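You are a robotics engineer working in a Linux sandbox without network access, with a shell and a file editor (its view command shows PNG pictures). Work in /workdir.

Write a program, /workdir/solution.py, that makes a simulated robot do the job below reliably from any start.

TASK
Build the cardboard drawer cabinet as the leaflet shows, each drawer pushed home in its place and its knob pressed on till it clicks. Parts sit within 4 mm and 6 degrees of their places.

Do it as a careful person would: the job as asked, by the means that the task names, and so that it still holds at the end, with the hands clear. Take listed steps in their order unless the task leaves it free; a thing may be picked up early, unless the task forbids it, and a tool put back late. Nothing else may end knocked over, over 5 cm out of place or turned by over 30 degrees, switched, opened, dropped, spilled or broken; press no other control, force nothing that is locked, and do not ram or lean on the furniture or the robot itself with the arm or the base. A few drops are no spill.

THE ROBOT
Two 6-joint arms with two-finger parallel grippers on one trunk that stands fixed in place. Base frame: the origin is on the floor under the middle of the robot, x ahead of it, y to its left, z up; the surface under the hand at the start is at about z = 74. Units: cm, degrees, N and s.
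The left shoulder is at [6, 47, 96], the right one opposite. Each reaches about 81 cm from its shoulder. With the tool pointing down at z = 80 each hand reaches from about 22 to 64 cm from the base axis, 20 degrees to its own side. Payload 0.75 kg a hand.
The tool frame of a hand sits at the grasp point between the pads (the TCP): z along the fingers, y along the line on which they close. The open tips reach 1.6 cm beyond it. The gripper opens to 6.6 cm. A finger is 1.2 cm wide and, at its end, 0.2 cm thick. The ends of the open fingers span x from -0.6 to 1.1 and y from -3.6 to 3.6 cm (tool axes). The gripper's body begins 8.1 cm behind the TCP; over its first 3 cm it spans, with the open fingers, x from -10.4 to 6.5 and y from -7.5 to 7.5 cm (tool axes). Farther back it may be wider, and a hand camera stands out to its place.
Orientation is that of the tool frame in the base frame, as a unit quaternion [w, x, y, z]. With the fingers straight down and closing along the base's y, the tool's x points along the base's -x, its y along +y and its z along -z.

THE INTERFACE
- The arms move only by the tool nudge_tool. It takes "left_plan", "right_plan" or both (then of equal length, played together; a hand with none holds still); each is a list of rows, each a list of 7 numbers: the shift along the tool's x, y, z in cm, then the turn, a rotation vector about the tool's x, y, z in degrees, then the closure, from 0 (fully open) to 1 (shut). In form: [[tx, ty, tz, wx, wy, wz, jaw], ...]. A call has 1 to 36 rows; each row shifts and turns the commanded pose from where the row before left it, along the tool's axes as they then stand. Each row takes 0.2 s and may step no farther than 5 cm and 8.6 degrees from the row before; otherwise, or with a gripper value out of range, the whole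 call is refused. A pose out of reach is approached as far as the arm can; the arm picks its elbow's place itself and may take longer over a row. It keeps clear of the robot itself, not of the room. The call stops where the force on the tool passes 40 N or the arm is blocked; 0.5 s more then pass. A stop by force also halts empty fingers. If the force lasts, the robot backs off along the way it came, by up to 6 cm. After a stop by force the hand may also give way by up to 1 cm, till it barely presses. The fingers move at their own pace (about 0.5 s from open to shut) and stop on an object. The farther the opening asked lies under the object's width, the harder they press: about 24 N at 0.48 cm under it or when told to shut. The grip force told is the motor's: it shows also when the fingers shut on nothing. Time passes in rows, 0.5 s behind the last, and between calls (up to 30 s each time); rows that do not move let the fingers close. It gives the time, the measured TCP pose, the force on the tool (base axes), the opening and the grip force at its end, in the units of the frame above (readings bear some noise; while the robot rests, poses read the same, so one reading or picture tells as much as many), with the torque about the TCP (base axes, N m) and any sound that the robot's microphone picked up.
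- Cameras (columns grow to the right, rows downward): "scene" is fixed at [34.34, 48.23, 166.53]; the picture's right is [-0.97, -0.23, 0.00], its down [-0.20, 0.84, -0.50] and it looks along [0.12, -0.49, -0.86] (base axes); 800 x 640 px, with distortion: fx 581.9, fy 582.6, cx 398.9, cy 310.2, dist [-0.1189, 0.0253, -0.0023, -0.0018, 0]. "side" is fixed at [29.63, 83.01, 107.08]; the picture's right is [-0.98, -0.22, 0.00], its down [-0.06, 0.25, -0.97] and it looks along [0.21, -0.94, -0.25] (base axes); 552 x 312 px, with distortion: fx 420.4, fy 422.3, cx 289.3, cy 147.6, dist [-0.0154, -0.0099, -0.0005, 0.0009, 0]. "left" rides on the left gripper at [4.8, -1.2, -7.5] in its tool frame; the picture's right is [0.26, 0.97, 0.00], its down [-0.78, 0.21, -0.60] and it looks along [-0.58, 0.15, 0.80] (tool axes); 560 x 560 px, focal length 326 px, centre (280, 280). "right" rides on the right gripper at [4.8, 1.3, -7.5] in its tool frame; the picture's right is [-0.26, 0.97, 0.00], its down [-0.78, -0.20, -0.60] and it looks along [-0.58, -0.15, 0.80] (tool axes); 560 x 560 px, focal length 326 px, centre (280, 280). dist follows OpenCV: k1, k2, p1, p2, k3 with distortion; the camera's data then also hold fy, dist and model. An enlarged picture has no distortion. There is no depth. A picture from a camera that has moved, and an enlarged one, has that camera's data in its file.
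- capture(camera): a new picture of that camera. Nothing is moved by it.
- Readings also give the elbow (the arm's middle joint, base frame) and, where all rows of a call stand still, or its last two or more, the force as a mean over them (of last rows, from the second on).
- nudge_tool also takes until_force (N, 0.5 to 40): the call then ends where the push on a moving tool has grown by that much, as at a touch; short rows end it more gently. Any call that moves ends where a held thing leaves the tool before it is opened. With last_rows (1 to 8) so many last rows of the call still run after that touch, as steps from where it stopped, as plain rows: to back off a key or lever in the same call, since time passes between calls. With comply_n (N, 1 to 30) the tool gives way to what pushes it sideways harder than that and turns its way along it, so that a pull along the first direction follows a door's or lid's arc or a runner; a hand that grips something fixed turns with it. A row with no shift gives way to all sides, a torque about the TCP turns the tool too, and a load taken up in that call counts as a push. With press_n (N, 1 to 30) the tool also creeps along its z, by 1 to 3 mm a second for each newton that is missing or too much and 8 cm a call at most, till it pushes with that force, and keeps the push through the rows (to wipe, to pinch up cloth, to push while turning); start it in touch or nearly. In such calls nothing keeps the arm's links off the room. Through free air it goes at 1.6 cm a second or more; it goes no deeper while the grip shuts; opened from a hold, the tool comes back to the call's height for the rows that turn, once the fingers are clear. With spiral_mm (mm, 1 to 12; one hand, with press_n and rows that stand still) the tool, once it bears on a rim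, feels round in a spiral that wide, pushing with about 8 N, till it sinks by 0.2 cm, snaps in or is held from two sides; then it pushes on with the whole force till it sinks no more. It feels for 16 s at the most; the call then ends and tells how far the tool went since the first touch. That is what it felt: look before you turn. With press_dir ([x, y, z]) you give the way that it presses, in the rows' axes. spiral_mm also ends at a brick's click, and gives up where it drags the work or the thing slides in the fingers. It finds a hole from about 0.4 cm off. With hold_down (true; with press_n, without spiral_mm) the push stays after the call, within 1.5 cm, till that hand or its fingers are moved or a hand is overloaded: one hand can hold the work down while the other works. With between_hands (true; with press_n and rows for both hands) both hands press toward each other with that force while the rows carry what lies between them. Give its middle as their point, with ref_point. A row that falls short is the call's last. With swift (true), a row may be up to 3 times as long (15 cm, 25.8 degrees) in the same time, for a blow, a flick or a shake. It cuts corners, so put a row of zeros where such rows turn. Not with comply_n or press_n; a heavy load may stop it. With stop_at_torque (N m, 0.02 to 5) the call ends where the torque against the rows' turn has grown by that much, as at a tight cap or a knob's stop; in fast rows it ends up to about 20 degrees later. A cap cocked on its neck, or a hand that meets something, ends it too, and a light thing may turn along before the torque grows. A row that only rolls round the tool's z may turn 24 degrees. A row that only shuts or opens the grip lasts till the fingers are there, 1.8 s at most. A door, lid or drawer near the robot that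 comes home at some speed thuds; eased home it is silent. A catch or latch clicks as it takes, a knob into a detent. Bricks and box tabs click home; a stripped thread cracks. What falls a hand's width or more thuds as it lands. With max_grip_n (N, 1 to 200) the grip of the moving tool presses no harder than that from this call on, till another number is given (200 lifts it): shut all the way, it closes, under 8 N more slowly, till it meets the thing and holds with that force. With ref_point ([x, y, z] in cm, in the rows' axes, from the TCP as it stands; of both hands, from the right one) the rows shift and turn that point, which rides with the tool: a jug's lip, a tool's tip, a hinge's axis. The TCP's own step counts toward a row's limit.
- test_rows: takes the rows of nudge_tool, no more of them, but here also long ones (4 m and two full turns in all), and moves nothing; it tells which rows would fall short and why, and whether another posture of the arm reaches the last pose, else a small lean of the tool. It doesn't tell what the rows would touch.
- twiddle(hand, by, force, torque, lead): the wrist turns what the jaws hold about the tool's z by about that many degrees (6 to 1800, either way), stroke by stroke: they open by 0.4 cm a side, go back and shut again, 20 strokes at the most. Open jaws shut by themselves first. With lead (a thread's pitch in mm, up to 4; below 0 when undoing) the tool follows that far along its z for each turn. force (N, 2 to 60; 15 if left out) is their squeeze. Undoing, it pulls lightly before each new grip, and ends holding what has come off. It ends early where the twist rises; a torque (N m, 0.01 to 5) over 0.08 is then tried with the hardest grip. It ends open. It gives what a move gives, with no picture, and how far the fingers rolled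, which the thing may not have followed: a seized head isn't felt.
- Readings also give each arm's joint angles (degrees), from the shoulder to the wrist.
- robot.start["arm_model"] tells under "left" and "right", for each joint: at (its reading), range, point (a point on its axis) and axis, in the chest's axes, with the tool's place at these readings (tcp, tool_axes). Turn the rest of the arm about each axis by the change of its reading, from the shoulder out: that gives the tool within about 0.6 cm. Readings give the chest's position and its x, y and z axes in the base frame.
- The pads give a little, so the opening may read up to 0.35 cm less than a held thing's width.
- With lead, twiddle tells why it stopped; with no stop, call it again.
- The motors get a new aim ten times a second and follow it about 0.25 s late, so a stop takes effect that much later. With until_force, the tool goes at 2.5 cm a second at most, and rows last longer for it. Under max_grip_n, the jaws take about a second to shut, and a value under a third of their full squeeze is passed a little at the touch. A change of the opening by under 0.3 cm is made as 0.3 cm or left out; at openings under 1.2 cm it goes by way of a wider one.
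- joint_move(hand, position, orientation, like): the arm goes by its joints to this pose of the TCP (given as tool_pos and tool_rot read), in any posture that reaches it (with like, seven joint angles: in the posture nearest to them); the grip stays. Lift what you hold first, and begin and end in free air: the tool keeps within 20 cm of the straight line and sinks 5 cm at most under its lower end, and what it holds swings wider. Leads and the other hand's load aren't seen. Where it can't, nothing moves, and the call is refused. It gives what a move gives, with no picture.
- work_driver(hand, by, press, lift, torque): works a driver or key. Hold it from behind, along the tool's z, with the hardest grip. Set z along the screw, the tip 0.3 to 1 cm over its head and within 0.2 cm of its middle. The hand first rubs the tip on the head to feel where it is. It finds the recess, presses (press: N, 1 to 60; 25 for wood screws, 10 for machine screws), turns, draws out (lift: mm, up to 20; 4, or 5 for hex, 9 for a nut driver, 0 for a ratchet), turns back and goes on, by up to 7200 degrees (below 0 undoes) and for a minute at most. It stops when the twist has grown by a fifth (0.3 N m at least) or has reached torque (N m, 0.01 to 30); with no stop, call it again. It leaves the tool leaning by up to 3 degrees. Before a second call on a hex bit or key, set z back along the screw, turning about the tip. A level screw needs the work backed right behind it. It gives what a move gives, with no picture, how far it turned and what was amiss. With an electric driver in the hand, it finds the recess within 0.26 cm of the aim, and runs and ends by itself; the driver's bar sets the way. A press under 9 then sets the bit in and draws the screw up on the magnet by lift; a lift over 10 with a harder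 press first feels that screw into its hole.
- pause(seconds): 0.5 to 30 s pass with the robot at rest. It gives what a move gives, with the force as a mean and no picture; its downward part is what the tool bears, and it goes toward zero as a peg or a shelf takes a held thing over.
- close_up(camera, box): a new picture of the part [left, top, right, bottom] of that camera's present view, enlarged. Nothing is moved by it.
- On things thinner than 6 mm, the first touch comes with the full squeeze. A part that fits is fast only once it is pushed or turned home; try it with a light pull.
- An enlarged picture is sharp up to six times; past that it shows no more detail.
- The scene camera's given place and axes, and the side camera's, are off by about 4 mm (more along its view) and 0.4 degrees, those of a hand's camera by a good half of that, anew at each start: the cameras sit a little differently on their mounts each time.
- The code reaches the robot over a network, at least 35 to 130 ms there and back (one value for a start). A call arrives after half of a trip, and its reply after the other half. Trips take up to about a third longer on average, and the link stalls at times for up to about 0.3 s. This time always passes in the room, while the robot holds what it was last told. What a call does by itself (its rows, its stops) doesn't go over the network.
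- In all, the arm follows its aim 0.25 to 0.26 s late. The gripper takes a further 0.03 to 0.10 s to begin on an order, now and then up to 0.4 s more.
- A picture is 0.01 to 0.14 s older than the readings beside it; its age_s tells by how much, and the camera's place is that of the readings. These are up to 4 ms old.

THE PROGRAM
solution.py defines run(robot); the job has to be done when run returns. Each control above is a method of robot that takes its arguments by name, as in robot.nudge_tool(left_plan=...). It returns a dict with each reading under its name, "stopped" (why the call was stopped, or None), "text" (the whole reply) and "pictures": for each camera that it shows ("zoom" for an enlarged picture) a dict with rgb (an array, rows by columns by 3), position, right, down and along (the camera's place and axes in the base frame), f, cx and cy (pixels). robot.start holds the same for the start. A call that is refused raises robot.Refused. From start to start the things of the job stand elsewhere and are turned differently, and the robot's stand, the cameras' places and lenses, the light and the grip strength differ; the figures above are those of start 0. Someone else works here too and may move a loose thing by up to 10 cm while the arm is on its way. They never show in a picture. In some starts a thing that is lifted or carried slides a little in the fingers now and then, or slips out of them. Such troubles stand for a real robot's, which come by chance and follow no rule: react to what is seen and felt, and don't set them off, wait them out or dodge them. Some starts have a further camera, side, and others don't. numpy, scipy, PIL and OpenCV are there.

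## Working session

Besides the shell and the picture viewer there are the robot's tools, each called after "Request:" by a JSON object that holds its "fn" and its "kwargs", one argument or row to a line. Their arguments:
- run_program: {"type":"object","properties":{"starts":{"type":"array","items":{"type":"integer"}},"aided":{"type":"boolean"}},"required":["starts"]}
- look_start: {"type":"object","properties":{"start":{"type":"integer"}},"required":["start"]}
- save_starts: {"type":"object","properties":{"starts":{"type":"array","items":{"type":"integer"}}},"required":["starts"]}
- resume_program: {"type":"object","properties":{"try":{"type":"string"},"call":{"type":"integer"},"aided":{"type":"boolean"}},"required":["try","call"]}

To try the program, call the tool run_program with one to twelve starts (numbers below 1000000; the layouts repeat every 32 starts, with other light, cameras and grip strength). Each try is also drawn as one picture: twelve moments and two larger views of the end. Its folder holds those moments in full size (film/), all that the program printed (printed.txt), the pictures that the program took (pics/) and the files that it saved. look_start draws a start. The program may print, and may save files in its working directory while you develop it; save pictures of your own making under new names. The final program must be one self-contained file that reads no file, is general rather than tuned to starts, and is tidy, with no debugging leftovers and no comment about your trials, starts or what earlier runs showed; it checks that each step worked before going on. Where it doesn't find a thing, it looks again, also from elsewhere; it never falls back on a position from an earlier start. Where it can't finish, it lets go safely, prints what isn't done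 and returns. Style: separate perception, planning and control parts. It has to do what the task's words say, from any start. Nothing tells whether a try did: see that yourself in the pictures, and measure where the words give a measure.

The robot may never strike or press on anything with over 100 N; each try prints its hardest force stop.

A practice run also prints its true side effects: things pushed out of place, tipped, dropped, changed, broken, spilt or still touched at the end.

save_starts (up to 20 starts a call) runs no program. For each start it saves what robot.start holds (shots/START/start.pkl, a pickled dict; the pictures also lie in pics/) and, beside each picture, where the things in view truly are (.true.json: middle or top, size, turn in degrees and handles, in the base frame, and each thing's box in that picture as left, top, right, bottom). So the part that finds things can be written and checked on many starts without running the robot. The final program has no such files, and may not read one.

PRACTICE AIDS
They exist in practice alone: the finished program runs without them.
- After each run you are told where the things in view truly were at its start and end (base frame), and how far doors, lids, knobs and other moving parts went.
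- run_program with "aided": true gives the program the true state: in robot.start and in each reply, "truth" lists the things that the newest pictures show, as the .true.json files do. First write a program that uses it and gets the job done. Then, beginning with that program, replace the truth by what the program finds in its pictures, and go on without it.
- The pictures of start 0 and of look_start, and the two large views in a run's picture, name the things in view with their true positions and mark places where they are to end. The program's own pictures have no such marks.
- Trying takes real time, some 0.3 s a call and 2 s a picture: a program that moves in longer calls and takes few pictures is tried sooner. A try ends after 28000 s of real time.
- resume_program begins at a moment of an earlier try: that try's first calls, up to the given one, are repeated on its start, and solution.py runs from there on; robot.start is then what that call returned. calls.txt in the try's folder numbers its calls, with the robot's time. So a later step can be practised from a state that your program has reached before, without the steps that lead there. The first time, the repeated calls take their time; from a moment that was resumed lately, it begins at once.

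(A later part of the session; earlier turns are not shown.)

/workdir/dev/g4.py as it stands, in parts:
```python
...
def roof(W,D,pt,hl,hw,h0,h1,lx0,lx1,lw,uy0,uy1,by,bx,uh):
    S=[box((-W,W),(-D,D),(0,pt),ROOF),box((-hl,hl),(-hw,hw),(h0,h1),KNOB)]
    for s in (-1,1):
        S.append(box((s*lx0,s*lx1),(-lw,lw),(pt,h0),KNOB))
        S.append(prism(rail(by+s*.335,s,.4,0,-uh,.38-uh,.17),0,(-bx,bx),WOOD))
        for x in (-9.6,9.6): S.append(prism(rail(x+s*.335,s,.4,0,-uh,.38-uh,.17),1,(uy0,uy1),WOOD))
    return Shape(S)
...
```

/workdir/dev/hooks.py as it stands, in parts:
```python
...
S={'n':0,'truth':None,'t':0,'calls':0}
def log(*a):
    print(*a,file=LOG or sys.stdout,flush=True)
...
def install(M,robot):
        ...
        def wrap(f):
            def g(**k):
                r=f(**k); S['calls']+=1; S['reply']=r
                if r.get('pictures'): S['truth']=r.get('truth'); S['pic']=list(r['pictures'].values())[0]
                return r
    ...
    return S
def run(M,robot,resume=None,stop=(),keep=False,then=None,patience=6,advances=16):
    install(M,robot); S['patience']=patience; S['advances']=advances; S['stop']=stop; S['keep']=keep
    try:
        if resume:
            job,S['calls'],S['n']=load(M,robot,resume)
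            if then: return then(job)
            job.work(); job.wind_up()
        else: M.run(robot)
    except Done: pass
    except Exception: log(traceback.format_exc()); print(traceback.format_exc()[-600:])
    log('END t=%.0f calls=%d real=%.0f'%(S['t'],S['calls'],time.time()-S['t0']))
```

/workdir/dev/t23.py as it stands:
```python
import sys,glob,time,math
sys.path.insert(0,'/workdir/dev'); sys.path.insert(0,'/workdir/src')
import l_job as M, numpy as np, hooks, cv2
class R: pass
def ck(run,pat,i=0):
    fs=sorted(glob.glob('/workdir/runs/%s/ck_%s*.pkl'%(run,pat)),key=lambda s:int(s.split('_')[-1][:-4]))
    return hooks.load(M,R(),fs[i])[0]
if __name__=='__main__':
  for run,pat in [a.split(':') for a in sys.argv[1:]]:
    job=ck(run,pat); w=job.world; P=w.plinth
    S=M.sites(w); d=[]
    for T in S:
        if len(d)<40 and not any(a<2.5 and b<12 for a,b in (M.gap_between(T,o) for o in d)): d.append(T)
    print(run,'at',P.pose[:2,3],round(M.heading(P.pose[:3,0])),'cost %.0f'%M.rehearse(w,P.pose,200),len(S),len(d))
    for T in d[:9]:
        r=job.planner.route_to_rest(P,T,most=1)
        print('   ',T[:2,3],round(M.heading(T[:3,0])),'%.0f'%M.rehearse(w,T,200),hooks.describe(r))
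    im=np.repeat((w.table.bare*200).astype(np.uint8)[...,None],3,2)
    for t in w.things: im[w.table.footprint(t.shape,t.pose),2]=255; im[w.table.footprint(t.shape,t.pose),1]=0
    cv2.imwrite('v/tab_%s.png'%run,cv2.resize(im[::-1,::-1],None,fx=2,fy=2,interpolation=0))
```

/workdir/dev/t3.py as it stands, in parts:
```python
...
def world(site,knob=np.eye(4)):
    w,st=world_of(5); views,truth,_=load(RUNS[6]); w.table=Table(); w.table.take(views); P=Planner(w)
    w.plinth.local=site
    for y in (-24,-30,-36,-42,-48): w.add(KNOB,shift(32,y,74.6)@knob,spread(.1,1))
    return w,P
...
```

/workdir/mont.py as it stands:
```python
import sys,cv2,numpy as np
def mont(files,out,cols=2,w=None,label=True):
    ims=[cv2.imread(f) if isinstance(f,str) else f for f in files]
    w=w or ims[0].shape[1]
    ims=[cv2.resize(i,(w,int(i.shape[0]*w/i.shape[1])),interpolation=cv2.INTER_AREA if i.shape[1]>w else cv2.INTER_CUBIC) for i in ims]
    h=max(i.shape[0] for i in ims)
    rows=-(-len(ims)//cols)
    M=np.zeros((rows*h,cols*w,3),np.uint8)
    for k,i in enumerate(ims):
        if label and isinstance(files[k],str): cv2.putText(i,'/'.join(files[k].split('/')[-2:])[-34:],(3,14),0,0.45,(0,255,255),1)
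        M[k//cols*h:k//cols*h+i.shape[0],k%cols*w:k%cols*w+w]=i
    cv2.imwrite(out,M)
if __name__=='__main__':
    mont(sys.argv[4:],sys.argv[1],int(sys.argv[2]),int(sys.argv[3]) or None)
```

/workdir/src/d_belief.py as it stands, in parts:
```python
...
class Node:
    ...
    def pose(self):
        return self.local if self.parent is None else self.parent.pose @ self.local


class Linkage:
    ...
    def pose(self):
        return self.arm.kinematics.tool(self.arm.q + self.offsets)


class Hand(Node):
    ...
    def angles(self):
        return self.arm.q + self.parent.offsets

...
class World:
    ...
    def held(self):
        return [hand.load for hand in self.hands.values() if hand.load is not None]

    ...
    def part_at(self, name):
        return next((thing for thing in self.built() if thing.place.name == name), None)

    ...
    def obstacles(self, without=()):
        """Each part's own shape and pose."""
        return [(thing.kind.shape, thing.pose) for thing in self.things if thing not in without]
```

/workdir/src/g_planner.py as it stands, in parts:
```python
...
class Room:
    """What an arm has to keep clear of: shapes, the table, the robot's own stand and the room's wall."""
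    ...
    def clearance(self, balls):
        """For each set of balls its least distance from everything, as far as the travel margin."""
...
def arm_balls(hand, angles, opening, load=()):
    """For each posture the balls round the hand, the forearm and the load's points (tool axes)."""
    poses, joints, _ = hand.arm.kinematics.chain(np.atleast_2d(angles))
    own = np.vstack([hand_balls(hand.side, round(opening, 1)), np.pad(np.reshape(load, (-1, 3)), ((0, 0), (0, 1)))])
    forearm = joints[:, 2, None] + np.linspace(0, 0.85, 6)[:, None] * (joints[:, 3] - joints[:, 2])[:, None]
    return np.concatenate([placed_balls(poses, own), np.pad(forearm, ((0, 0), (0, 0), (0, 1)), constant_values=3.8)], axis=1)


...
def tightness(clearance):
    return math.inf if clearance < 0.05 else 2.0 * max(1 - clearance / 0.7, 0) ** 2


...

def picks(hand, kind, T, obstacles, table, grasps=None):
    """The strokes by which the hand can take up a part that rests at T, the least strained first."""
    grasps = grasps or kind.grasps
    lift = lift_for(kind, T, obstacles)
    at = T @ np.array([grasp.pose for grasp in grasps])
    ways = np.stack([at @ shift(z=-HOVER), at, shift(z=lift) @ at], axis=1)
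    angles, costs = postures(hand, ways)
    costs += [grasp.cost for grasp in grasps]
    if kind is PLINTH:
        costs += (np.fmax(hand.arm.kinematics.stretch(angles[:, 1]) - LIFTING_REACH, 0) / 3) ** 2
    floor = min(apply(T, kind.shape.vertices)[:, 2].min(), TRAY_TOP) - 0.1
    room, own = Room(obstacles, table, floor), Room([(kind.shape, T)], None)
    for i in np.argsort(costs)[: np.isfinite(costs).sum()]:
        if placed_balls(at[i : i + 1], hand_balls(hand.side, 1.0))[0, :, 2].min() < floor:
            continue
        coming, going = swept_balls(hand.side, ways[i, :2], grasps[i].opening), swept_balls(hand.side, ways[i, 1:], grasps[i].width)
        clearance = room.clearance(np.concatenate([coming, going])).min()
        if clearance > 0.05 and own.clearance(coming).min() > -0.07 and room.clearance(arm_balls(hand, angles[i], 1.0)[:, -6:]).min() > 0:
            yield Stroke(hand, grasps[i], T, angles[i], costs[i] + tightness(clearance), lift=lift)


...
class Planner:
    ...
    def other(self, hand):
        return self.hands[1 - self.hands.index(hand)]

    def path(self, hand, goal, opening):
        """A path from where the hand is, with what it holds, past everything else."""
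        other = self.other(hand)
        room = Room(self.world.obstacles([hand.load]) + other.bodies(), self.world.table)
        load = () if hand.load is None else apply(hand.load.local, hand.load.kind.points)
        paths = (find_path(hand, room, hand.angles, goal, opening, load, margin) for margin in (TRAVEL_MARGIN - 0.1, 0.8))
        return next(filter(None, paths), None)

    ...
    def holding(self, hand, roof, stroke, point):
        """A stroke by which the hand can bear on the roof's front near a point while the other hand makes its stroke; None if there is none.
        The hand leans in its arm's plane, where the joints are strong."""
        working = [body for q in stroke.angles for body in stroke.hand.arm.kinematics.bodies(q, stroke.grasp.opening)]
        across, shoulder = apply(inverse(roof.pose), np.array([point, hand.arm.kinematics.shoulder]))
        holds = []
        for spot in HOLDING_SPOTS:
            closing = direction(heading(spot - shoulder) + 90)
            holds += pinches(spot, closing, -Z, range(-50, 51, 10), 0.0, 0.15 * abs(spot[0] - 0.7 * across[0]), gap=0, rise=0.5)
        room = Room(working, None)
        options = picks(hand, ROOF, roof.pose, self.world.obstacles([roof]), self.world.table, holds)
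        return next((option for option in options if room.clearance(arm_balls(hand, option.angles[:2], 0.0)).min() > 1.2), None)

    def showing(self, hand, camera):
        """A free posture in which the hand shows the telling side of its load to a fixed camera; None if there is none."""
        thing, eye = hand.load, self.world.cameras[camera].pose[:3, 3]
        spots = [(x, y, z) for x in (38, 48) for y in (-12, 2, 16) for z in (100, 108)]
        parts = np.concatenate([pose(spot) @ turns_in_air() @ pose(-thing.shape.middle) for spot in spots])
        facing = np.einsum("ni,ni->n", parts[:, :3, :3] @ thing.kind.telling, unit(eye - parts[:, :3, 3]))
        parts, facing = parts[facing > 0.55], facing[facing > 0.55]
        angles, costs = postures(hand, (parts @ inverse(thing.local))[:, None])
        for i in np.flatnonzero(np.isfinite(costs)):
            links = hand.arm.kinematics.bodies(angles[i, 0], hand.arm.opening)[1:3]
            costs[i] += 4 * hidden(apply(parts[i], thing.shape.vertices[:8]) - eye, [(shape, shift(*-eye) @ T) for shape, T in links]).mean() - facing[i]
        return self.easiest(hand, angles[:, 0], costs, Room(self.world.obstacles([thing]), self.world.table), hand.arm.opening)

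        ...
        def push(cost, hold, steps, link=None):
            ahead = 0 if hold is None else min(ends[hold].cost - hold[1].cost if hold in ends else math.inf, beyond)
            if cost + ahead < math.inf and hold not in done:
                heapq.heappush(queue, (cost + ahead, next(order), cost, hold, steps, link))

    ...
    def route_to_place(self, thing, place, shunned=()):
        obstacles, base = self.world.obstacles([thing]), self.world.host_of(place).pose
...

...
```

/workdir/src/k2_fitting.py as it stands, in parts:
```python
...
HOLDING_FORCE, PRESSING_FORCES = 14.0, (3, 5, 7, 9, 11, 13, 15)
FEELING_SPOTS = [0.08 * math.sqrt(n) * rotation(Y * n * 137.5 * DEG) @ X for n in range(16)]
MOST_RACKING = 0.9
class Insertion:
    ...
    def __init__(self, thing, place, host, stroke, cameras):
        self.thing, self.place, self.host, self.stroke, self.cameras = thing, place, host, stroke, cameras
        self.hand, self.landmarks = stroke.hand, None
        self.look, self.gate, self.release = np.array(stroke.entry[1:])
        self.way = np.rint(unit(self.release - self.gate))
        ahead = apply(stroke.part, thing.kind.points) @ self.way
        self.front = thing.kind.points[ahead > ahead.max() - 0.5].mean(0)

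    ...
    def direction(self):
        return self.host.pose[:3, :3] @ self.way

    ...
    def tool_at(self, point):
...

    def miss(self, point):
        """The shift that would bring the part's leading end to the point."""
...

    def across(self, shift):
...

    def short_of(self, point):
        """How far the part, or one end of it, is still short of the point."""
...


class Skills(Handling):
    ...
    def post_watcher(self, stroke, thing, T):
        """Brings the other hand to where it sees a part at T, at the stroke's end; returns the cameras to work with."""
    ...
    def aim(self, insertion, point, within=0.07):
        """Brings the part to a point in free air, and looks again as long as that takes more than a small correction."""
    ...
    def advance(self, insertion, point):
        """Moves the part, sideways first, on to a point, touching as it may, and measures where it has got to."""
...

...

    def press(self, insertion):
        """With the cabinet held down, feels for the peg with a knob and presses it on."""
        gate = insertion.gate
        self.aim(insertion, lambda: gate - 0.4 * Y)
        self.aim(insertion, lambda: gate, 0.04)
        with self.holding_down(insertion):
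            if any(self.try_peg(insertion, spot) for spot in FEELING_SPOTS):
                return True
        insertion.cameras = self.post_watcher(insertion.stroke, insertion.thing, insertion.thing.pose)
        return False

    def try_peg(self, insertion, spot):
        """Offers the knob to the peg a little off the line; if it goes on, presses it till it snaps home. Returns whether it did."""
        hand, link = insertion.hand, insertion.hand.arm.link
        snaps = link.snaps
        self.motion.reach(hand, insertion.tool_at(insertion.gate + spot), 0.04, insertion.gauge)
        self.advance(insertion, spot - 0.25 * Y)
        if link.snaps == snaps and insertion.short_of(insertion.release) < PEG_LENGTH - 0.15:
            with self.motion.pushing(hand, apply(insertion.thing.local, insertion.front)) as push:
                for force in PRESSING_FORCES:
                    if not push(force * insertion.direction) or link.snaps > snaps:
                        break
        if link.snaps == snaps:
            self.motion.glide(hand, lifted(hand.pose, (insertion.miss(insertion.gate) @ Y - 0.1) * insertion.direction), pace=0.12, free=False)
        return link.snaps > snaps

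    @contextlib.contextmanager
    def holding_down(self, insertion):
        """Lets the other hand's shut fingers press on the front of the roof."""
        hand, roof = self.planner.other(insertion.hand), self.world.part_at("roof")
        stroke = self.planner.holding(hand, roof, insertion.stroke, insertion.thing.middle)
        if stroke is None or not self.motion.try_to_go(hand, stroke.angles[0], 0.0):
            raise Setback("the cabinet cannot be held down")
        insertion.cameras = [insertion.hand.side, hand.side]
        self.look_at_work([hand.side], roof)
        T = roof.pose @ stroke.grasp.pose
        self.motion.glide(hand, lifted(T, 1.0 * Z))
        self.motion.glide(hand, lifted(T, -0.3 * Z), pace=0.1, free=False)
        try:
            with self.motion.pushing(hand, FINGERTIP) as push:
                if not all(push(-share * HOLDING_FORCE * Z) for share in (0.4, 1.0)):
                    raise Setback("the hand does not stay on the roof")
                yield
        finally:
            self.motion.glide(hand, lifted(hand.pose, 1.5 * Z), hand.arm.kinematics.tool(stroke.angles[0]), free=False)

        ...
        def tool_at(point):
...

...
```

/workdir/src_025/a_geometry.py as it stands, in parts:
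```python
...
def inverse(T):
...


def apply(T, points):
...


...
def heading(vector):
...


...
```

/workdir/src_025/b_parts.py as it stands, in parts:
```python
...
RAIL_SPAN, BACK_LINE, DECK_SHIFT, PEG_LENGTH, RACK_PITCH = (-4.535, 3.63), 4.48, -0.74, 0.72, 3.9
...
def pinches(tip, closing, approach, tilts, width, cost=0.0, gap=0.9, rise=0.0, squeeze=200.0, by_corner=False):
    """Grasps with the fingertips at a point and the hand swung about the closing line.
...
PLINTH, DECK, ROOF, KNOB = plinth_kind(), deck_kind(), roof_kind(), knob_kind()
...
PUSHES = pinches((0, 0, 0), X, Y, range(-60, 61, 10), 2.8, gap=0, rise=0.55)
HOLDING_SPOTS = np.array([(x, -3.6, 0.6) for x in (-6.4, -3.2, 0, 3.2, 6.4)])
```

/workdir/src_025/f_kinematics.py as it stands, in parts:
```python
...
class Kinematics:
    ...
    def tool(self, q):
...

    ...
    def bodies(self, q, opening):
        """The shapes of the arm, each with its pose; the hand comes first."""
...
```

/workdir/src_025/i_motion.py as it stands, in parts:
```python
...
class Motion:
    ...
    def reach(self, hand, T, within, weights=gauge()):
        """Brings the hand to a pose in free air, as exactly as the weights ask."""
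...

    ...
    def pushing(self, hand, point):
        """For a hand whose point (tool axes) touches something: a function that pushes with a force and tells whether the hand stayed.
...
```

```bash
cd /workdir; sed -n '/fit knob green/,/call=1062/p' runs/026_start6/log.txt | grep "knob\|green" | cut -c1-150 | head -50; grep "^==\|SETB" runs/026_start6/log.txt | cut -c1-150
```

```text
 fit knob green knob  t=1488 call=1016 real=32
  post_watcher  knob  t=1495 call=1017 real=44
   #494 left green drawer s0.73 n91 c0.80 ok [-0.06  0.08 -0.05] [-0.1 -0.2  0.3]
   #495 right green drawer s0.76 n204 c0.88 ok [-0.08 -0.06  0.07] [-0.   0.  -0.2]
   #496 scene green drawer s0.00 n0 c0.00 -- [0. 0. 0.] [0. 0. 0.]
   #497 side green drawer s0.00 n0 c0.00 -- [-0.  0.  0.] [0. 0. 0.]
   #494 left knob(held) s0.65 n26 c0.81 ok [-0.15 -0.09 -0.36] [ 0.7 -1.4 -0. ]
   #495 right knob(held) s0.78 n75 c0.84 ok [-0.15 -0.06 -0.01] [-0.7  1.5 -0.4]
   #496 scene knob(held) s0.44 n122 c0.74 ok [-0.02  0.   -0.04] [ 0.3 -1.1 -0.3]
   #497 side knob(held) s0.00 n0 c0.00 -- [0. 0. 0.] [0. 0. 0.]
   #498 left green drawer s0.83 n191 c0.89 ok [-0.02 -0.06  0.01] [-0.2 -0.4 -0.2]
   #499 right green drawer s0.58 n317 c0.85 ok [-0.03 -0.02 -0.01] [-0.1  0.1 -0.1]
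   #498 left knob(held) s0.62 n55 c0.81 ok [-0.03 -0.16  0.04] [ 0.5 -0.9 -0.2]
   #499 right knob(held) s0.66 n72 c0.90 ok [-0.04 -0.04 -0.01] [-0.5  0.2 -0.3]
   #500 left green drawer s0.85 n193 c0.89 ok [-0.01 -0.02  0.02] [-0.1 -0.3 -0.1]
   #501 right green drawer s0.52 n307 c0.82 ok [-0.01 -0.01 -0.01] [-0.1  0.1 -0. ]
   #500 left knob(held) s0.68 n54 c0.83 ok [-0.01 -0.17  0.02] [ 0.4 -0.8 -0.2]
   #501 right knob(held) s0.67 n75 c0.89 ok [-0.15 -0.04  0.03] [-0.1  0.6 -0.3]
   #502 left green drawer s0.83 n180 c0.90 ok [-0.01 -0.01  0.04] [-0.1 -0.2 -0.1]
   #503 right green drawer s0.53 n306 c0.85 ok [-0.01  0.   -0.01] [-0.1  0.2  0. ]
   #502 left knob(held) s0.66 n54 c0.82 ok [-0.02 -0.17  0.02] [ 0.3 -0.8 -0.2]
   #503 right knob(held) s0.67 n73 c0.89 ok [-0.15 -0.06  0.04] [-0.2  0.6 -0.2]
   #504 left green drawer s0.83 n176 c0.86 ok [-0.01 -0.02  0.04] [-0.1 -0.3 -0.1]
   #505 right green drawer s0.51 n298 c0.84 ok [-0.01  0.   -0.03] [-0.1  0.2  0. ]
   #504 left knob(held) s0.55 n56 c0.82 ok [-0.02 -0.19  0.03] [ 0.3 -0.7 -0.2]
   #505 right knob(held) s0.55 n74 c0.90 ok [-0.13 -0.05  0.04] [-0.3  0.6 -0.1]
   #507 right green drawer s0.80 n279 c0.89 ok [-0.02  0.04 -0.09] [-0.1  0.3  0.3]
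   #508 left green drawer s0.65 n61 c0.84 ok [-0.03 -0.03 -0.04] [-0.4  0.2  0.6]
   #509 scene green drawer s0.00 n0 c0.00 -- [0. 0. 0.] [0. 0. 0.]
   #507 right knob(held) s0.61 n71 c0.92 ok [-0.23 -0.09  0.09] [-0.4  1.  -0.3]
   #509 scene knob(held) s0.76 n16 c0.00 -- [-0.01  0.02 -0.06] [ 0.   0.1 -0. ]
 fit knob green knob  t=2255 call=1530 real=2652
  post_watcher  knob  t=2267 call=1532 real=2670
   #661 left green drawer s0.87 n69 c0.82 ok [-0.01  0.04 -0.04] [ 0.2 -0.1  0.4]
   #662 right green drawer s0.80 n117 c0.81 ok [ 0.    0.   -0.03] [-0.   0.2 -0. ]
   #663 scene green drawer s0.00 n0 c0.00 -- [ 0. -0.  0.] [0. 0. 0.]
   #664 side green drawer s0.76 n15 c0.00 -- [ 0.01 -0.03  0.01] [-0.   0.1  0. ]
   #661 left knob(held) s0.67 n19 c0.00 -- [-0.07  0.01  0.23] [ 0.   0.2 -0. ]
   #662 right knob(held) s0.64 n66 c0.81 ok [-0.04 -0.06  0.5 ] [0.6 1.  0. ]
   #663 scene knob(held) s0.39 n121 c0.80 ok [-0.01 -0.    0.17] [ 1.8 -1.5 -0. ]
   #664 side knob(held) s0.00 n0 c0.00 -- [0. 0. 0.] [0. 0. 0.]
   #665 left green drawer s0.63 n168 c0.86 ok [-0.02  0.01 -0.04] [ 0.1  0.3 -0. ]
   #666 right green drawer s0.81 n145 c0.85 ok [ 0.04  0.06 -0.04] [ 0.  0. -0.]
   #665 left knob(held) s0.63 n38 c0.87 ok [-0.05 -0.02 -0.01] [ 0.3  0.2 -0. ]
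   #666 right knob(held) s0.58 n66 c0.84 ok [ 0.   -0.04  0.31] [ 0.6 -0.2 -0. ]
   #667 left green drawer s0.60 n171 c0.87 ok [-0.01  0.01 -0.03] [0.2 0.2 0. ]
   #668 right green drawer s0.82 n148 c0.84 ok [ 0.03  0.05 -0.02] [-0. -0. -0.]
   #667 left knob(held) s0.54 n39 c0.86 ok [-0.06 -0.04 -0.01] [ 0.1 -0.2 -0. ]
   #668 right knob(held) s0.59 n66 c0.86 ok [ 0.01 -0.03  0.32] [ 0.4 -0.1 -0. ]
   #669 left green drawer s0.61 n152 c0.85 ok [-0.02  0.01 -0.02] [ 0.2  0.2 -0. ]
== green knob t=0 call=1003 real=0
!! SETBACK the knob has slipped out of the right hand t=2128 call=1421
== push green drawer home t=2132 call=1424 real=2431
!! SETBACK the left arm finds no way out t=2140 call=1427
== push green drawer home t=2140 call=1427 real=2440
== push green drawer home t=2168 call=1456 real=2502
== push green drawer home t=2201 call=1488 real=2564
== green knob t=2236 call=1521 real=2626
== red knob t=2361 call=1614 real=2920
!! SETBACK the cabinet cannot be held down t=2407 call=1639
== red knob t=2408 call=1640 real=3000
!! SETBACK the cabinet cannot be held down t=2425 call=1657
== red knob t=2426 call=1658 real=3052
== yellow knob t=2579 call=1770 real=3484
== white knob t=2699 call=1855 real=3807
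!! SETBACK there is no way to move the knob t=2720 call=1863
== white knob t=2720 call=1863 real=3850
!! SETBACK there is no way to move the knob t=2726 call=1865
== white knob t=2726 call=1865 real=3859
!! SETBACK there is no way to move the knob t=2728 call=1867
== white knob t=2728 call=1867 real=3864
!! SETBACK there is no way to move the knob t=2730 call=1869
== white knob t=2730 call=1869 real=3870
!! SETBACK there is no way to move the knob t=2732 call=1871
== white knob t=2732 call=1871 real=3876
!! SETBACK there is no way to move the knob t=2735 call=1873
```

```bash
cd /workdir; python mont.py v/m.png 2 1300 runs/026_start6/o/504.jpg runs/026_start6/o/505.jpg runs/026_start6/o/507.jpg runs/026_start6/o/508.jpg
```

```text
(no output)
```

View /workdir/v/m.png

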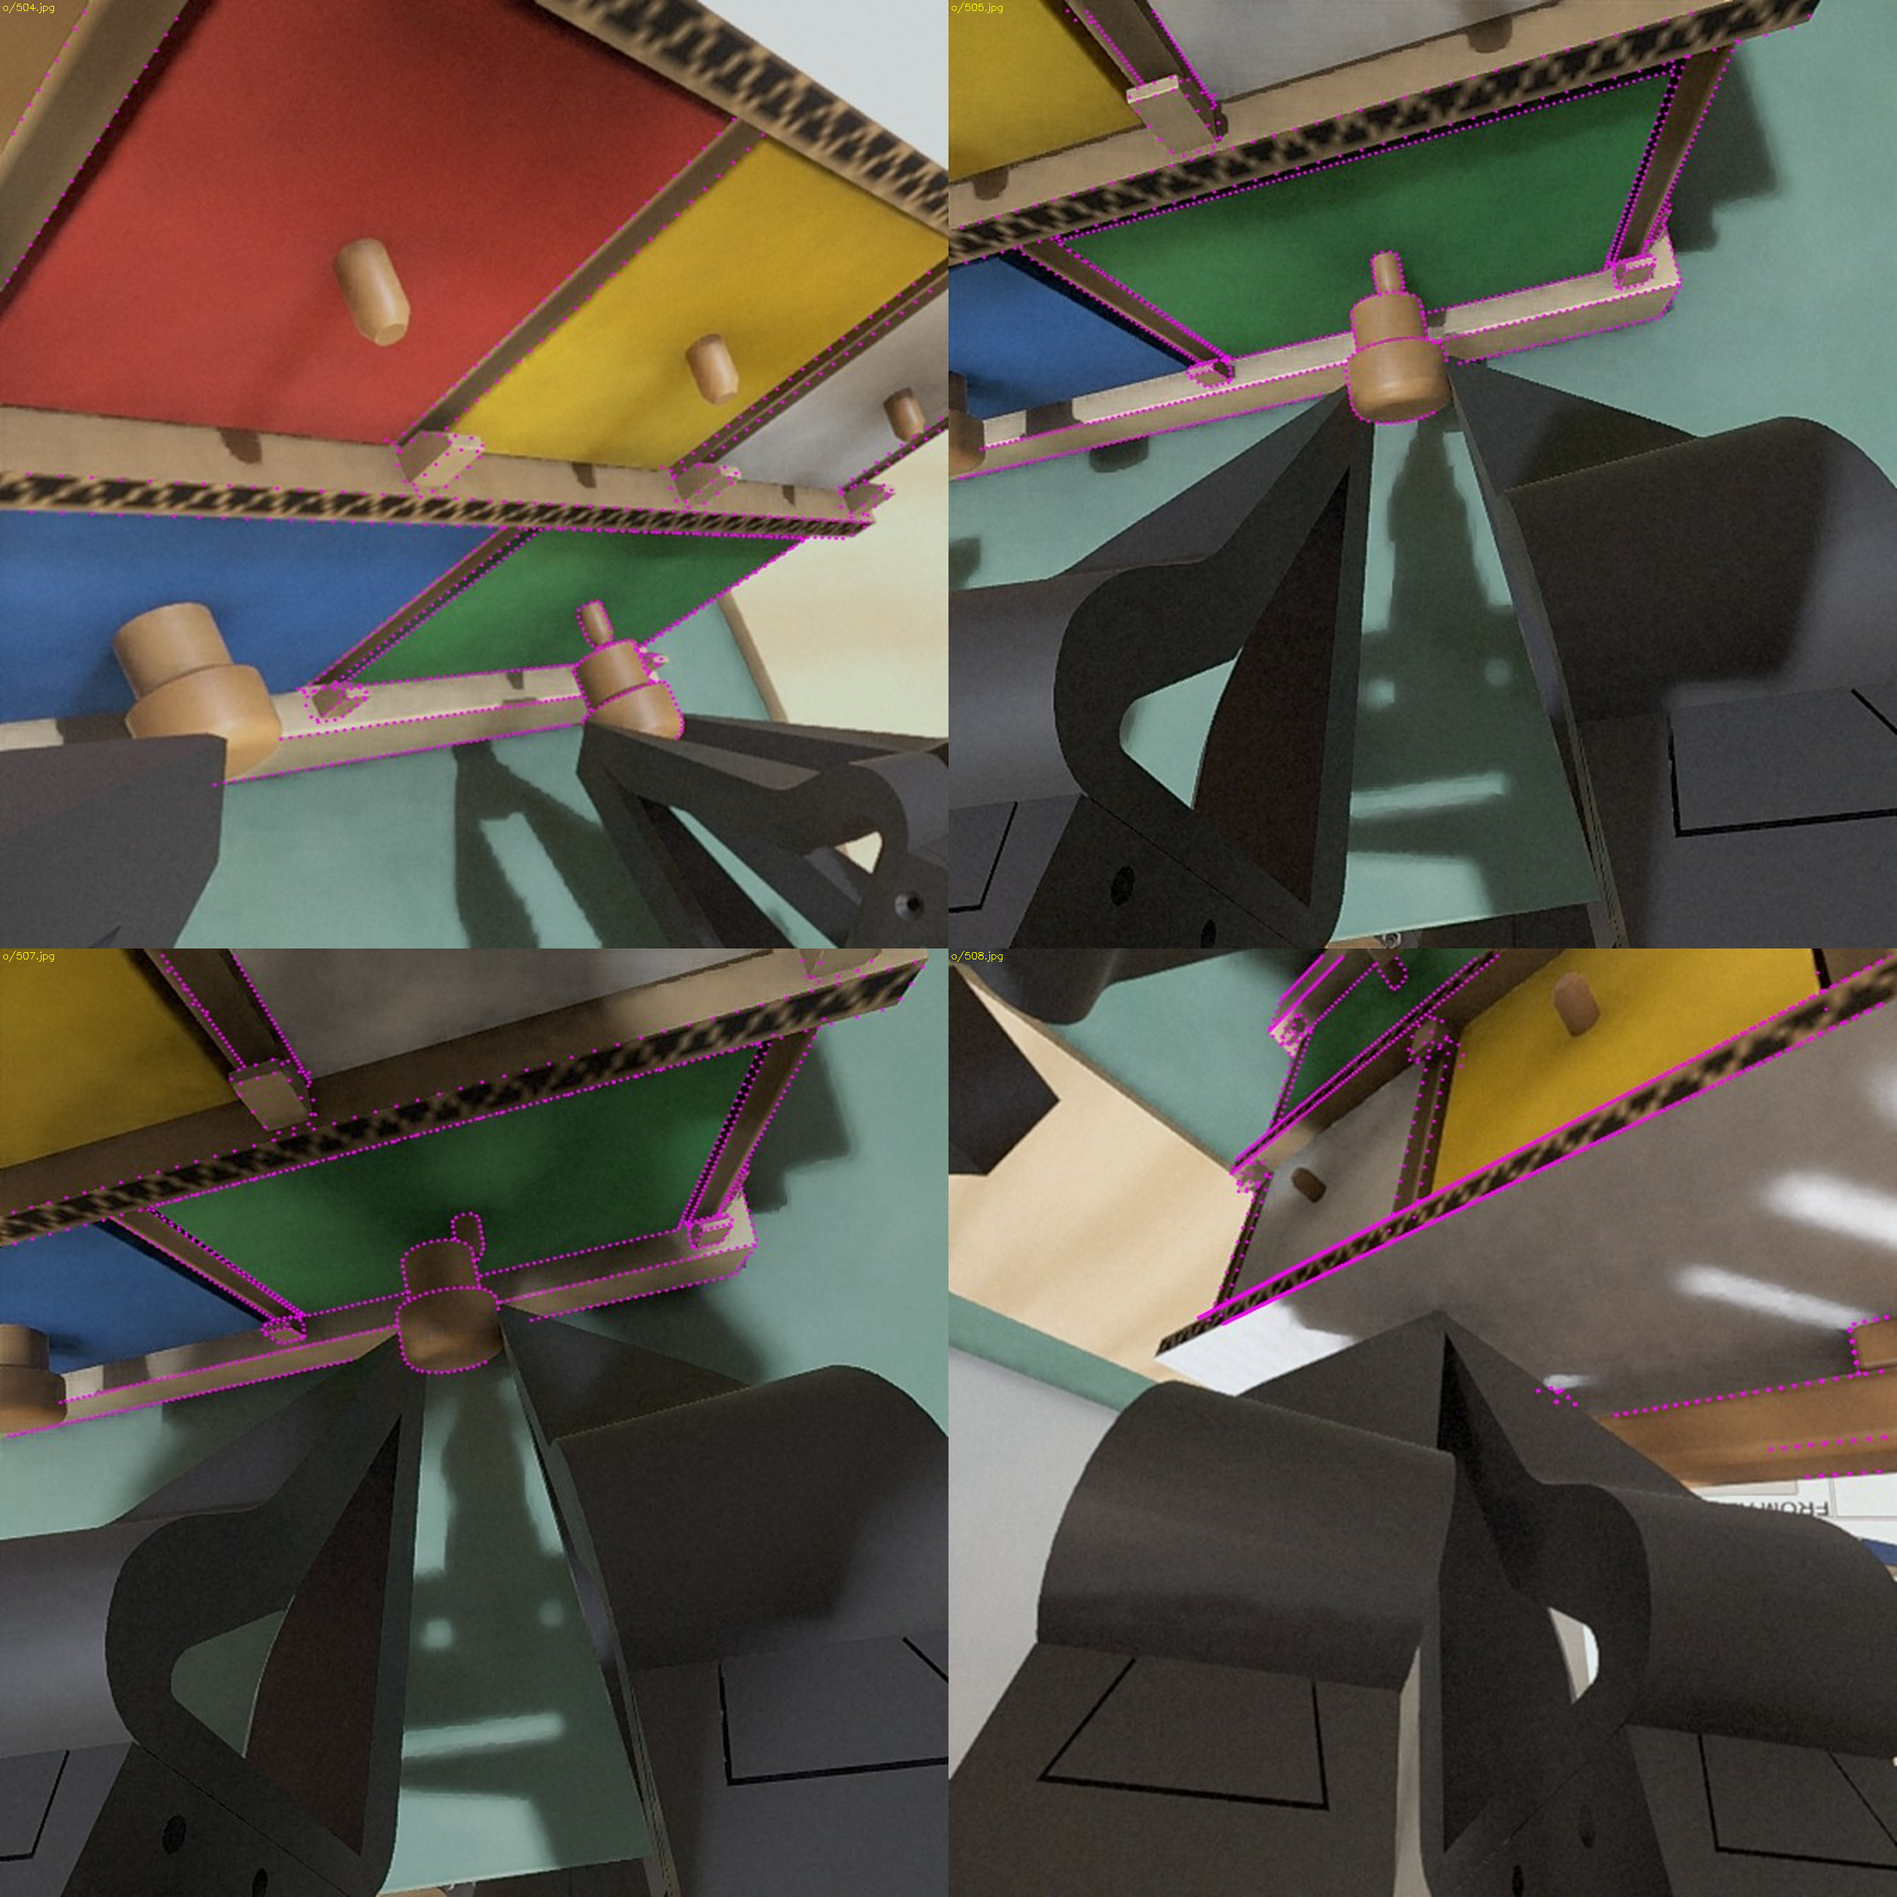

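```bash
cd /workdir; sed -n '/== white knob/,$p' runs/026_start6/log.txt | grep -v "settle" | cut -c1-170 | head -24; sed -n '/== red knob/,/== yellow knob/p' runs/026_start6/log.txt | grep -v "settle\|^   #\|TRUTH\|surprise" | cut -c1-170 | head -24; grep -A12 "SETBACK the knob has slipped" runs/026_start6/log.txt | cut -c1-420 | head -8
```

```text
== white knob t=2699 call=1855 real=3807
 hunt knob t=2699 call=1855 real=3807
   #776 scene plinth s0.58 n478 c0.70 ok [-0.02  0.03  0.01] [ 0.   0.1 -0. ]
   #778 scene plinth s0.56 n479 c0.70 ok [-0.02  0.03  0.  ] [0. 0. 0.]
   #779 scene plinth s0.48 n433 c0.76 ok [-0.01  0.02  0.  ] [0.1 0.1 0.2]
 visit  t=2712 call=1861 real=3837
   #780 right plinth s0.62 n398 c0.78 ok [-0.01 -0.    0.08] [ 0.  -0.3 -0.5]
  found knob [40.8 -9.9 75.6] margin 3
  route NONE 0.7s
!! SETBACK there is no way to move the knob t=2720 call=1863
  TRUTH plinth [48.5, -3.9, 75.7] -92.0 wall[ 9.4 -0.4 11. ] y0 t177; wall[ 3.  -0.4 11. ] y0 t3; wall[-3.4 -0.3 11. ] y0 t3; wall[-9.8 -0.3 11. ] y0 t3; wall[ 9.6 -0.5  
  BELIEF deck[-0.09  0.02  0.02] white[-0.11 -0.1   0.07] green[-0.16  0.02  0.07] roof[-0.3   0.08  0.  ] back[0.79 0.19 0.07] red[-0.13 -0.16  0.09] blue[-0.15 -0.11  0
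== white knob t=2720 call=1863 real=3850
 visit  t=2720 call=1863 real=3850
   #781 right knob s0.79 n52 c0.81 ok [-0.07 -0.23  0.01] [-1.8  1.7 -0.1]
   #781 right plinth s0.54 n365 c0.77 ok [ 0.   -0.08  0.09] [-0.1 -0.  -0. ]
  route NONE 0.7s
!! SETBACK there is no way to move the knob t=2726 call=1865
  TRUTH plinth [48.5, -3.9, 75.7] -92.0 wall[ 9.4 -0.4 11. ] y0 t177; wall[ 3.  -0.4 11. ] y0 t3; wall[-3.4 -0.3 11. ] y0 t3; wall[-9.8 -0.3 11. ] y0 t3; wall[ 9.6 -0.5  
  BELIEF deck[-0.09  0.02  0.03] white[-0.11 -0.1   0.07] green[-0.16  0.02  0.07] roof[-0.3   0.08  0.  ] back[0.79 0.19 0.07] red[-0.13 -0.16  0.09] blue[-0.15 -0.11  0
== white knob t=2726 call=1865 real=3859
 visit  t=2726 call=1865 real=3859
   #782 right knob s0.77 n52 c0.82 ok [-0.15 -0.23  0.01] [ 0.1  0.5 -0. ]
   #782 right plinth s0.55 n355 c0.78 ok [ 0.02 -0.02  0.05] [ 0. -0. -0.]
== red knob t=2361 call=1614 real=2920
  route pick r w1.72 tilt13 c0.2 | fit r w1.72 tilt77 c1.0F 0.6s
  route pick r w1.72 tilt13 c0.2 | fit r w1.72 tilt77 c1.0F 0.9s
 pick knob  t=2361 call=1614 real=2921
  close_on right knob  t=2381 call=1622 real=2941
    shut 1.63 of 1.72 off [-0.03  0.   -0.01]
  route fit r w1.72 tilt76 c1.0F 0.6s
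 fit knob red knob  t=2384 call=1625 real=2948
  post_watcher  knob  t=2391 call=1626 real=2959
    watcher ['left', 'right'] [39. 20. 91.]
!! SETBACK the cabinet cannot be held down t=2407 call=1639
  BELIEF deck[-0.    0.04  0.02] white[-0.11 -0.1   0.07] green[-0.15  0.02  0.07] roof[0.07 0.14 0.02] back[0.86 0.16 0.07] red[ 0.07 -0.07  0.06] blue[-0.15 -0.11  0.16
== red knob t=2408 call=1640 real=3000
  route fit r w1.72 tilt78 c4.4F 0.7s
 fit knob red knob  t=2408 call=1640 real=3000
  post_watcher  knob  t=2409 call=1641 real=3003
    watcher ['left', 'right'] [39. 20. 91.]
!! SETBACK the cabinet cannot be held down t=2425 call=1657
  BELIEF deck[-0.02  0.04  0.02] white[-0.11 -0.1   0.07] green[-0.16  0.01  0.07] roof[0.03 0.14 0.03] back[0.85 0.16 0.07] red[ 0.08 -0.07  0.05] blue[-0.15 -0.11  0.16
== red knob t=2426 call=1658 real=3052
  route put down r w1.72 tilt14 c0.5,r w1.72 tilt15 c0.2[ 48. -54.  74.] | fit r w1.72 tilt77 c0.9 8.0s
 put_down knob  t=2426 call=1658 real=3060
  route pick r w1.72 tilt14 c0.2 | fit r w1.72 tilt77 c0.9 0.6s
 pick knob  t=2448 call=1669 real=3104
!! SETBACK the knob has slipped out of the right hand t=2128 call=1421
    bear left lead [0. 0. 0. 0. 0. 0.] moved [ 0.47 -0.71  2.87] turned [-0.  -3.7 -0.2] F [0.8, -0.2, -3.6]
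  TRUTH plinth [48.5, -4.0, 75.7] -92.0 wall[ 9.6 -0.5 11. ] y-1 t180; wall[ 3.2 -0.4 11. ] y-1 t0; wall[-3.2 -0.3 11. ] y-1 t0; wall[-9.6 -0.3 11. ] y-1 t0; wall[ 9.6 -0.5  4.8] y0 t180; wall[ 0.  -0.4  4.8] y0 t0; wall[-9.6 -0.3  4.8] y0 t0; back[0.  4.5 7.9] y0 t0; deck[ 0.  -0.6  8.1] y0 t0; roof[ 0.1  0.2 14.8] y-1 t0; blue[-5.  -1.1  4.6] y0 t90; green[ 4.7 -1.3  4.6] y-2 t90; red[-6.3 -0.9 10.8] y-1 t90; yello
  BELIEF deck[0.09 0.03 0.07] white[-0.11 -0.1   0.07] green[ 0.06 -0.28  0.01] roof[ 0.1   0.18 -0.01] back[0.09 0.16 0.06] red[ 0.04 -0.06  0.05] blue[-0.15 -0.12  0.16] yellow[-0.14 -0.06  0.1 ]
== push green drawer home t=2132 call=1424 real=2431
 hunt knob t=2132 call=1424 real=2431
!! SETBACK the left arm finds no way out t=2140 call=1427
  TRUTH plinth [48.5, -4.0, 75.7] -92.0 wall[ 9.6 -0.5 11. ] y-1 t180; wall[ 3.2 -0.4 11. ] y-1 t0; wall[-3.2 -0.3 11. ] y-1 t0; wall[-9.6 -0.3 11. ] y-1 t0; wall[ 9.6 -0.5  4.8] y0 t180; wall[ 0.  -0.4  4.8] y0 t0; wall[-9.6 -0.3  4.8] y0 t0; back[0.  4.5 7.9] y0 t0; deck[ 0.  -0.6  8.1] y0 t0; roof[ 0.1  0.2 14.8] y-1 t0; blue[-5.  -1.1  4.6] y0 t90; green[ 4.7 -1.3  4.6] y-2 t90; red[-6.3 -0.9 10.8] y-1 t90; yello
```

```bash
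cd /workdir; cat > dev/t25.py <<'EOF'
import sys; sys.path.insert(0,'/workdir/dev')
from t23 import *
job=ck('026_start6','red_knob',1); w=job.world; P=job.planner
th=w.held()[0]; place=[p for p in M.LEAFLET if p.name=='red knob'][0]
r=P.route_to_place(th,place); st=r[0].strokes[0]; roof=w.part_at('roof'); hand=P.other(st.hand)
print('working',np.degrees(st.angles[2]).round(), st.hand.arm.kinematics.tool(st.angles[2]).round(2))
working=[b for q in st.angles for b in st.hand.arm.kinematics.bodies(q,st.grasp.opening)]
room=M.Room(working,None)
sh=M.apply(M.inverse(roof.pose),hand.arm.kinematics.shoulder)
for spot in [np.array((x,y,.6)) for y in (-3.6,3) for x in (-8.5,-6.4,0,6.4)]:
    closing=M.direction(M.heading(spot-sh)+90)
    holds=M.pinches(spot,closing,-M.Z,range(-50,51,10),0.0,0,gap=0,rise=0.5)
    o=list(M.picks(hand,M.ROOF,roof.pose,w.obstacles([roof]),w.table,holds))
    print(spot,[(round(float(s.cost),1),round(float(room.clearance(M.arm_balls(hand,s.angles[:2],0.)).min()),1)) for s in o][:9])
s=P.holding(hand,roof,st,th.middle); print(s and (s.cost,s.grasp.pose[:3,3]), s and P.path(hand,s.angles[0],6.6))
EOF
OMP_NUM_THREADS=1 python dev/t25.py; sed -n '/def bodies/,/^$/p' src/f_kinematics.py
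```

```text
working [ 72.  54.  76.  85. -66. -21.] [[-0.21  0.04  0.98 40.77]
 [ 0.5   0.86  0.07  2.92]
 [-0.84  0.5  -0.21 85.29]
 [ 0.    0.    0.    1.  ]]
[-8.5 -3.6  0.6] [(0.1, 2.0), (0.2, 2.0), (0.3, 1.9), (0.8, 0.5), (4.8, -0.9)]
[-6.4 -3.6  0.6] [(0.0, 0.6), (0.1, 0.9), (0.3, 1.2), (0.6, 1.0), (4.3, -0.4)]
[ 0.  -3.6  0.6] [(0.1, 0.1), (0.3, -1.5), (0.4, -2.3), (2.5, -2.5)]
[ 6.4 -3.6  0.6] [(0.4, -0.8), (1.0, -0.5), (1.3, -2.0)]
[-8.5  3.   0.6] [(0.2, 2.0), (0.3, 2.0), (0.5, 2.0), (3.1, 1.5)]
[-6.4  3.   0.6] [(0.1, 2.0), (0.3, 2.0), (0.4, 2.0), (2.5, 1.7)]
[0.  3.  0.6] [(0.5, 2.0)]
[6.4 3.  0.6] []
None None
    def bodies(self, q, opening):
        """The shapes of the arm, each with its pose; the hand comes first."""
        T, points, axes = self.chain(q)
        links = [(LINK_SHAPE, frame(a, b - a, axes[1])) for a, b in (points[1:3], points[2:4])]
        return [(hand_shape(round(opening, 1)), T), *links, (CAMERA_SHAPE, T)]
```

```bash
cd /workdir; cat > /tmp/e2.py <<'EOF'
import sys; sys.path.insert(0,'dev'); from ed import *
cut('k2_fitting.py','    def press(self, insertion):','    @contextlib.contextmanager\n    def holding_down','''    def press(self, insertion):
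        """Puts a knob on its peg and, with the cabinet held down, presses it till it snaps home."""
        hand, link = insertion.hand, insertion.hand.arm.link
        snaps = link.snaps
        if not any(self.offer(insertion, next(self.spots)) or link.snaps > snaps for _ in range(4)):
            return False
        if link.snaps == snaps:
            with self.holding_down(insertion), self.motion.pushing(hand, apply(insertion.thing.local, insertion.front)) as push:
                for force in PRESSING_FORCES:
                    if not push(force * insertion.direction) or link.snaps > snaps:
                        break
            insertion.cameras = self.post_watcher(insertion.stroke, insertion.thing, insertion.thing.pose) if link.snaps == snaps else [hand.side]
        return link.snaps > snaps

    def offer(self, insertion, spot):
        """Creeps up to the peg with a knob, off the line by the spot; returns whether the knob went on.
        The steps are short because the waist lags behind the other joints."""
        hand, start = insertion.hand, insertion.gate + spot - 0.3 * Y
        self.aim(insertion, lambda: start, 0.05)
        for depth in (-1.2, -1.05, -0.93, -0.83):
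            self.motion.glide(hand, insertion.tool_at(spot + depth * Y), pace=0.1)
        self.motion.reach(hand, insertion.tool_at(spot - 0.83 * Y), 0.05, insertion.gauge)
        for depth in (-0.74, -0.65, -0.54):
            self.motion.glide(hand, insertion.tool_at(spot + depth * Y), pace=0.1, free=False)
        self.advance(insertion, -0.36 * Y - insertion.across(insertion.miss(np.zeros(3))))
        if insertion.short_of(insertion.release) < PEG_LENGTH - 0.13:
            return True
        self.motion.glide(hand, insertion.tool_at(start), pace=0.12, free=False)
        return False

''')
sub('k2_fitting.py','next(self.spots)','next(insertion.spots)')
sub('k2_fitting.py','self.hand, self.landmarks = stroke.hand, None','self.hand, self.landmarks, self.spots = stroke.hand, None, itertools.cycle(FEELING_SPOTS)')
sub('k2_fitting.py','for n in range(16)]','for n in range(12)]')
sub('k2_fitting.py','[0.08 * math.sqrt(n)','[0.07 * math.sqrt(n)')
sub('k2_fitting.py','        insertion.cameras = [insertion.hand.side, hand.side]\n','')
sub('b_parts.py','[(x, -3.6, 0.6) for x in (-6.4, -3.2, 0, 3.2, 6.4)]','[(x, y, 0.6) for x in (-8.8, -6.4, -3.2, 0, 3.2, 6.4, 8.8) for y in (-3.6, 2.8)]')
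cut('g_planner.py','            holds += pinches(spot','    def showing','''            holds += pinches(spot, closing, -Z, range(-50, 51, 10), 0.0, 0.15 * abs(spot[0] - 0.7 * across[0]) + 2.5 * (spot[1] > 0), gap=0, rise=0.5)
        room = Room(working, None, margin=1.0)
        options = picks(hand, ROOF, roof.pose, self.world.obstacles([roof]), self.world.table, holds)
        rated = [(option.cost + 3 * tightness(room.clearance(arm_balls(hand, option.angles[:2], 0.0)).min() / 2.5), option) for option in options]
        cost, best = min(rated, key=lambda entry: entry[0], default=(math.inf, None))
        return best if cost < math.inf else None

''')
# low lift as a last resort
sub('g_planner.py','def picks(hand, kind, T, obstacles, table, grasps=None):','def picks(hand, kind, T, obstacles, table, grasps=None):')
sub('dev/../../dev/hooks.py'.replace('dev/../../','/workdir/'),"r=f(**k); S['calls']+=1;","if time.time()-S['t0']>S.get('limit',1e9): raise Done\n                r=f(**k); S['calls']+=1;")
sub('/workdir/dev/hooks.py','patience=6,advances=16):\n    install(M,robot);',"patience=6,advances=16,limit=1e9):\n    S['limit']=limit; install(M,robot);")
EOF
python /tmp/e2.py; cat > solution.py <<'EOF'
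import sys
sys.path[:0]=['/workdir/src','/workdir/dev']
import hooks, l_job as M, numpy as np
def run(robot):
    offer=M.Skills.offer
    def offer2(self,ins,spot):
        glide=self.motion.glide
        def g(hand,*p,**k):
            glide(hand,*p,**k); hooks.log('      at',-ins.miss(np.zeros(3)))
        self.motion.glide=g
        try: return offer(self,ins,spot)
        finally: del self.motion.glide
    M.Skills.offer=offer2
    hooks.run(M,robot,resume='/workdir/runs/025_start6/ck_green_knob_1003.pkl',advances=40,limit=1000)
EOF
```

```text
(no output)
```

Request:
{"fn": "resume_program", "kwargs": {
  "try": "025_start6",
  "call": 1003,
  "aided": true
}}

```text
start 6: the program ran to its end; ended at 1836 s after 357 calls; force stops 0; side effects: cab knob1 is still touched; picture: runs/027_start6/film.png
truly, at the start (base frame, cm): cabinet plinth middle [59.8, -3.3, 75.7], turned -93.0 degrees; cabinet wall middle [53.2, 35.8, 77.4], turned -89.0 degrees; cabinet wall middle [53.3, 31.9, 77.4], turned -89.0 degrees; cabinet wall middle [53.4, 28.0, 77.4], turned -89.0 degrees; cabinet wall middle [53.4, 24.1, 77.4], turned -89.0 degrees; cabinet wall middle [53.5, 20.2, 77.4], turned -89.0 degrees; cabinet wall middle [53.6, 16.3, 77.4], turned -89.0 degrees; cabinet wall middle [53.7, 12.4, 77.4], turned -89.0 degrees; cabinet back middle [63.4, 24.3, 80.5], turned -89.0 degrees; cabinet deck middle [61.8, -41.3, 75.8], turned 87.0 degrees; cabinet roof middle [40.3, 23.9, 76.3], turned -89.0 degrees; wide blue drawer middle [48.9, -42.5, 79.1], turned -89.0 degrees; wide green drawer middle [48.6, -30.5, 79.1], turned -89.0 degrees; narrow red drawer middle [40.8, -36.6, 79.1], turned -89.0 degrees; narrow yellow drawer middle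 [40.9, -45.8, 79.1], turned -89.0 degrees; narrow white drawer middle [40.6, -27.4, 79.1], turned -89.0 degrees
truly, at the end (base frame, cm): cabinet plinth middle [49.0, -4.0, 75.7], turned -90.0 degrees; cabinet wall middle [48.7, -13.5, 85.0], turned -91.0 degrees; cabinet wall middle [48.7, -7.1, 85.0], turned -91.0 degrees; cabinet wall middle [48.8, -0.8, 85.0], turned -91.0 degrees; cabinet wall middle [48.8, 5.6, 85.0], turned -90.0 degrees; cabinet wall middle [48.5, -13.6, 78.8], turned 90.0 degrees; cabinet wall middle [48.6, -4.0, 78.8], turned -91.0 degrees; cabinet wall middle [48.6, 5.6, 78.8], turned -90.0 degrees; cabinet back middle [53.6, -4.0, 81.9], turned -90.0 degrees; cabinet deck middle [48.5, -3.9, 82.1], turned -90.0 degrees; cabinet roof middle [49.3, -4.0, 88.8], turned -91.0 degrees; wide blue drawer middle [47.9, 0.8, 78.6], turned -90.0 degrees; wide green drawer middle [47.9, -8.7, 78.6], turned -90.0 degrees; narrow red drawer middle [48.2, 2.3, 84.8], turned -91.0 degrees; narrow yellow drawer middle [48.2, -3.9, 84.8], turned -90.0 degrees; narrow white drawer middle [48.0, -10.2, 84.8], turned -91.0 degrees
Could not fit the green knob this time: the knob does not go in
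```

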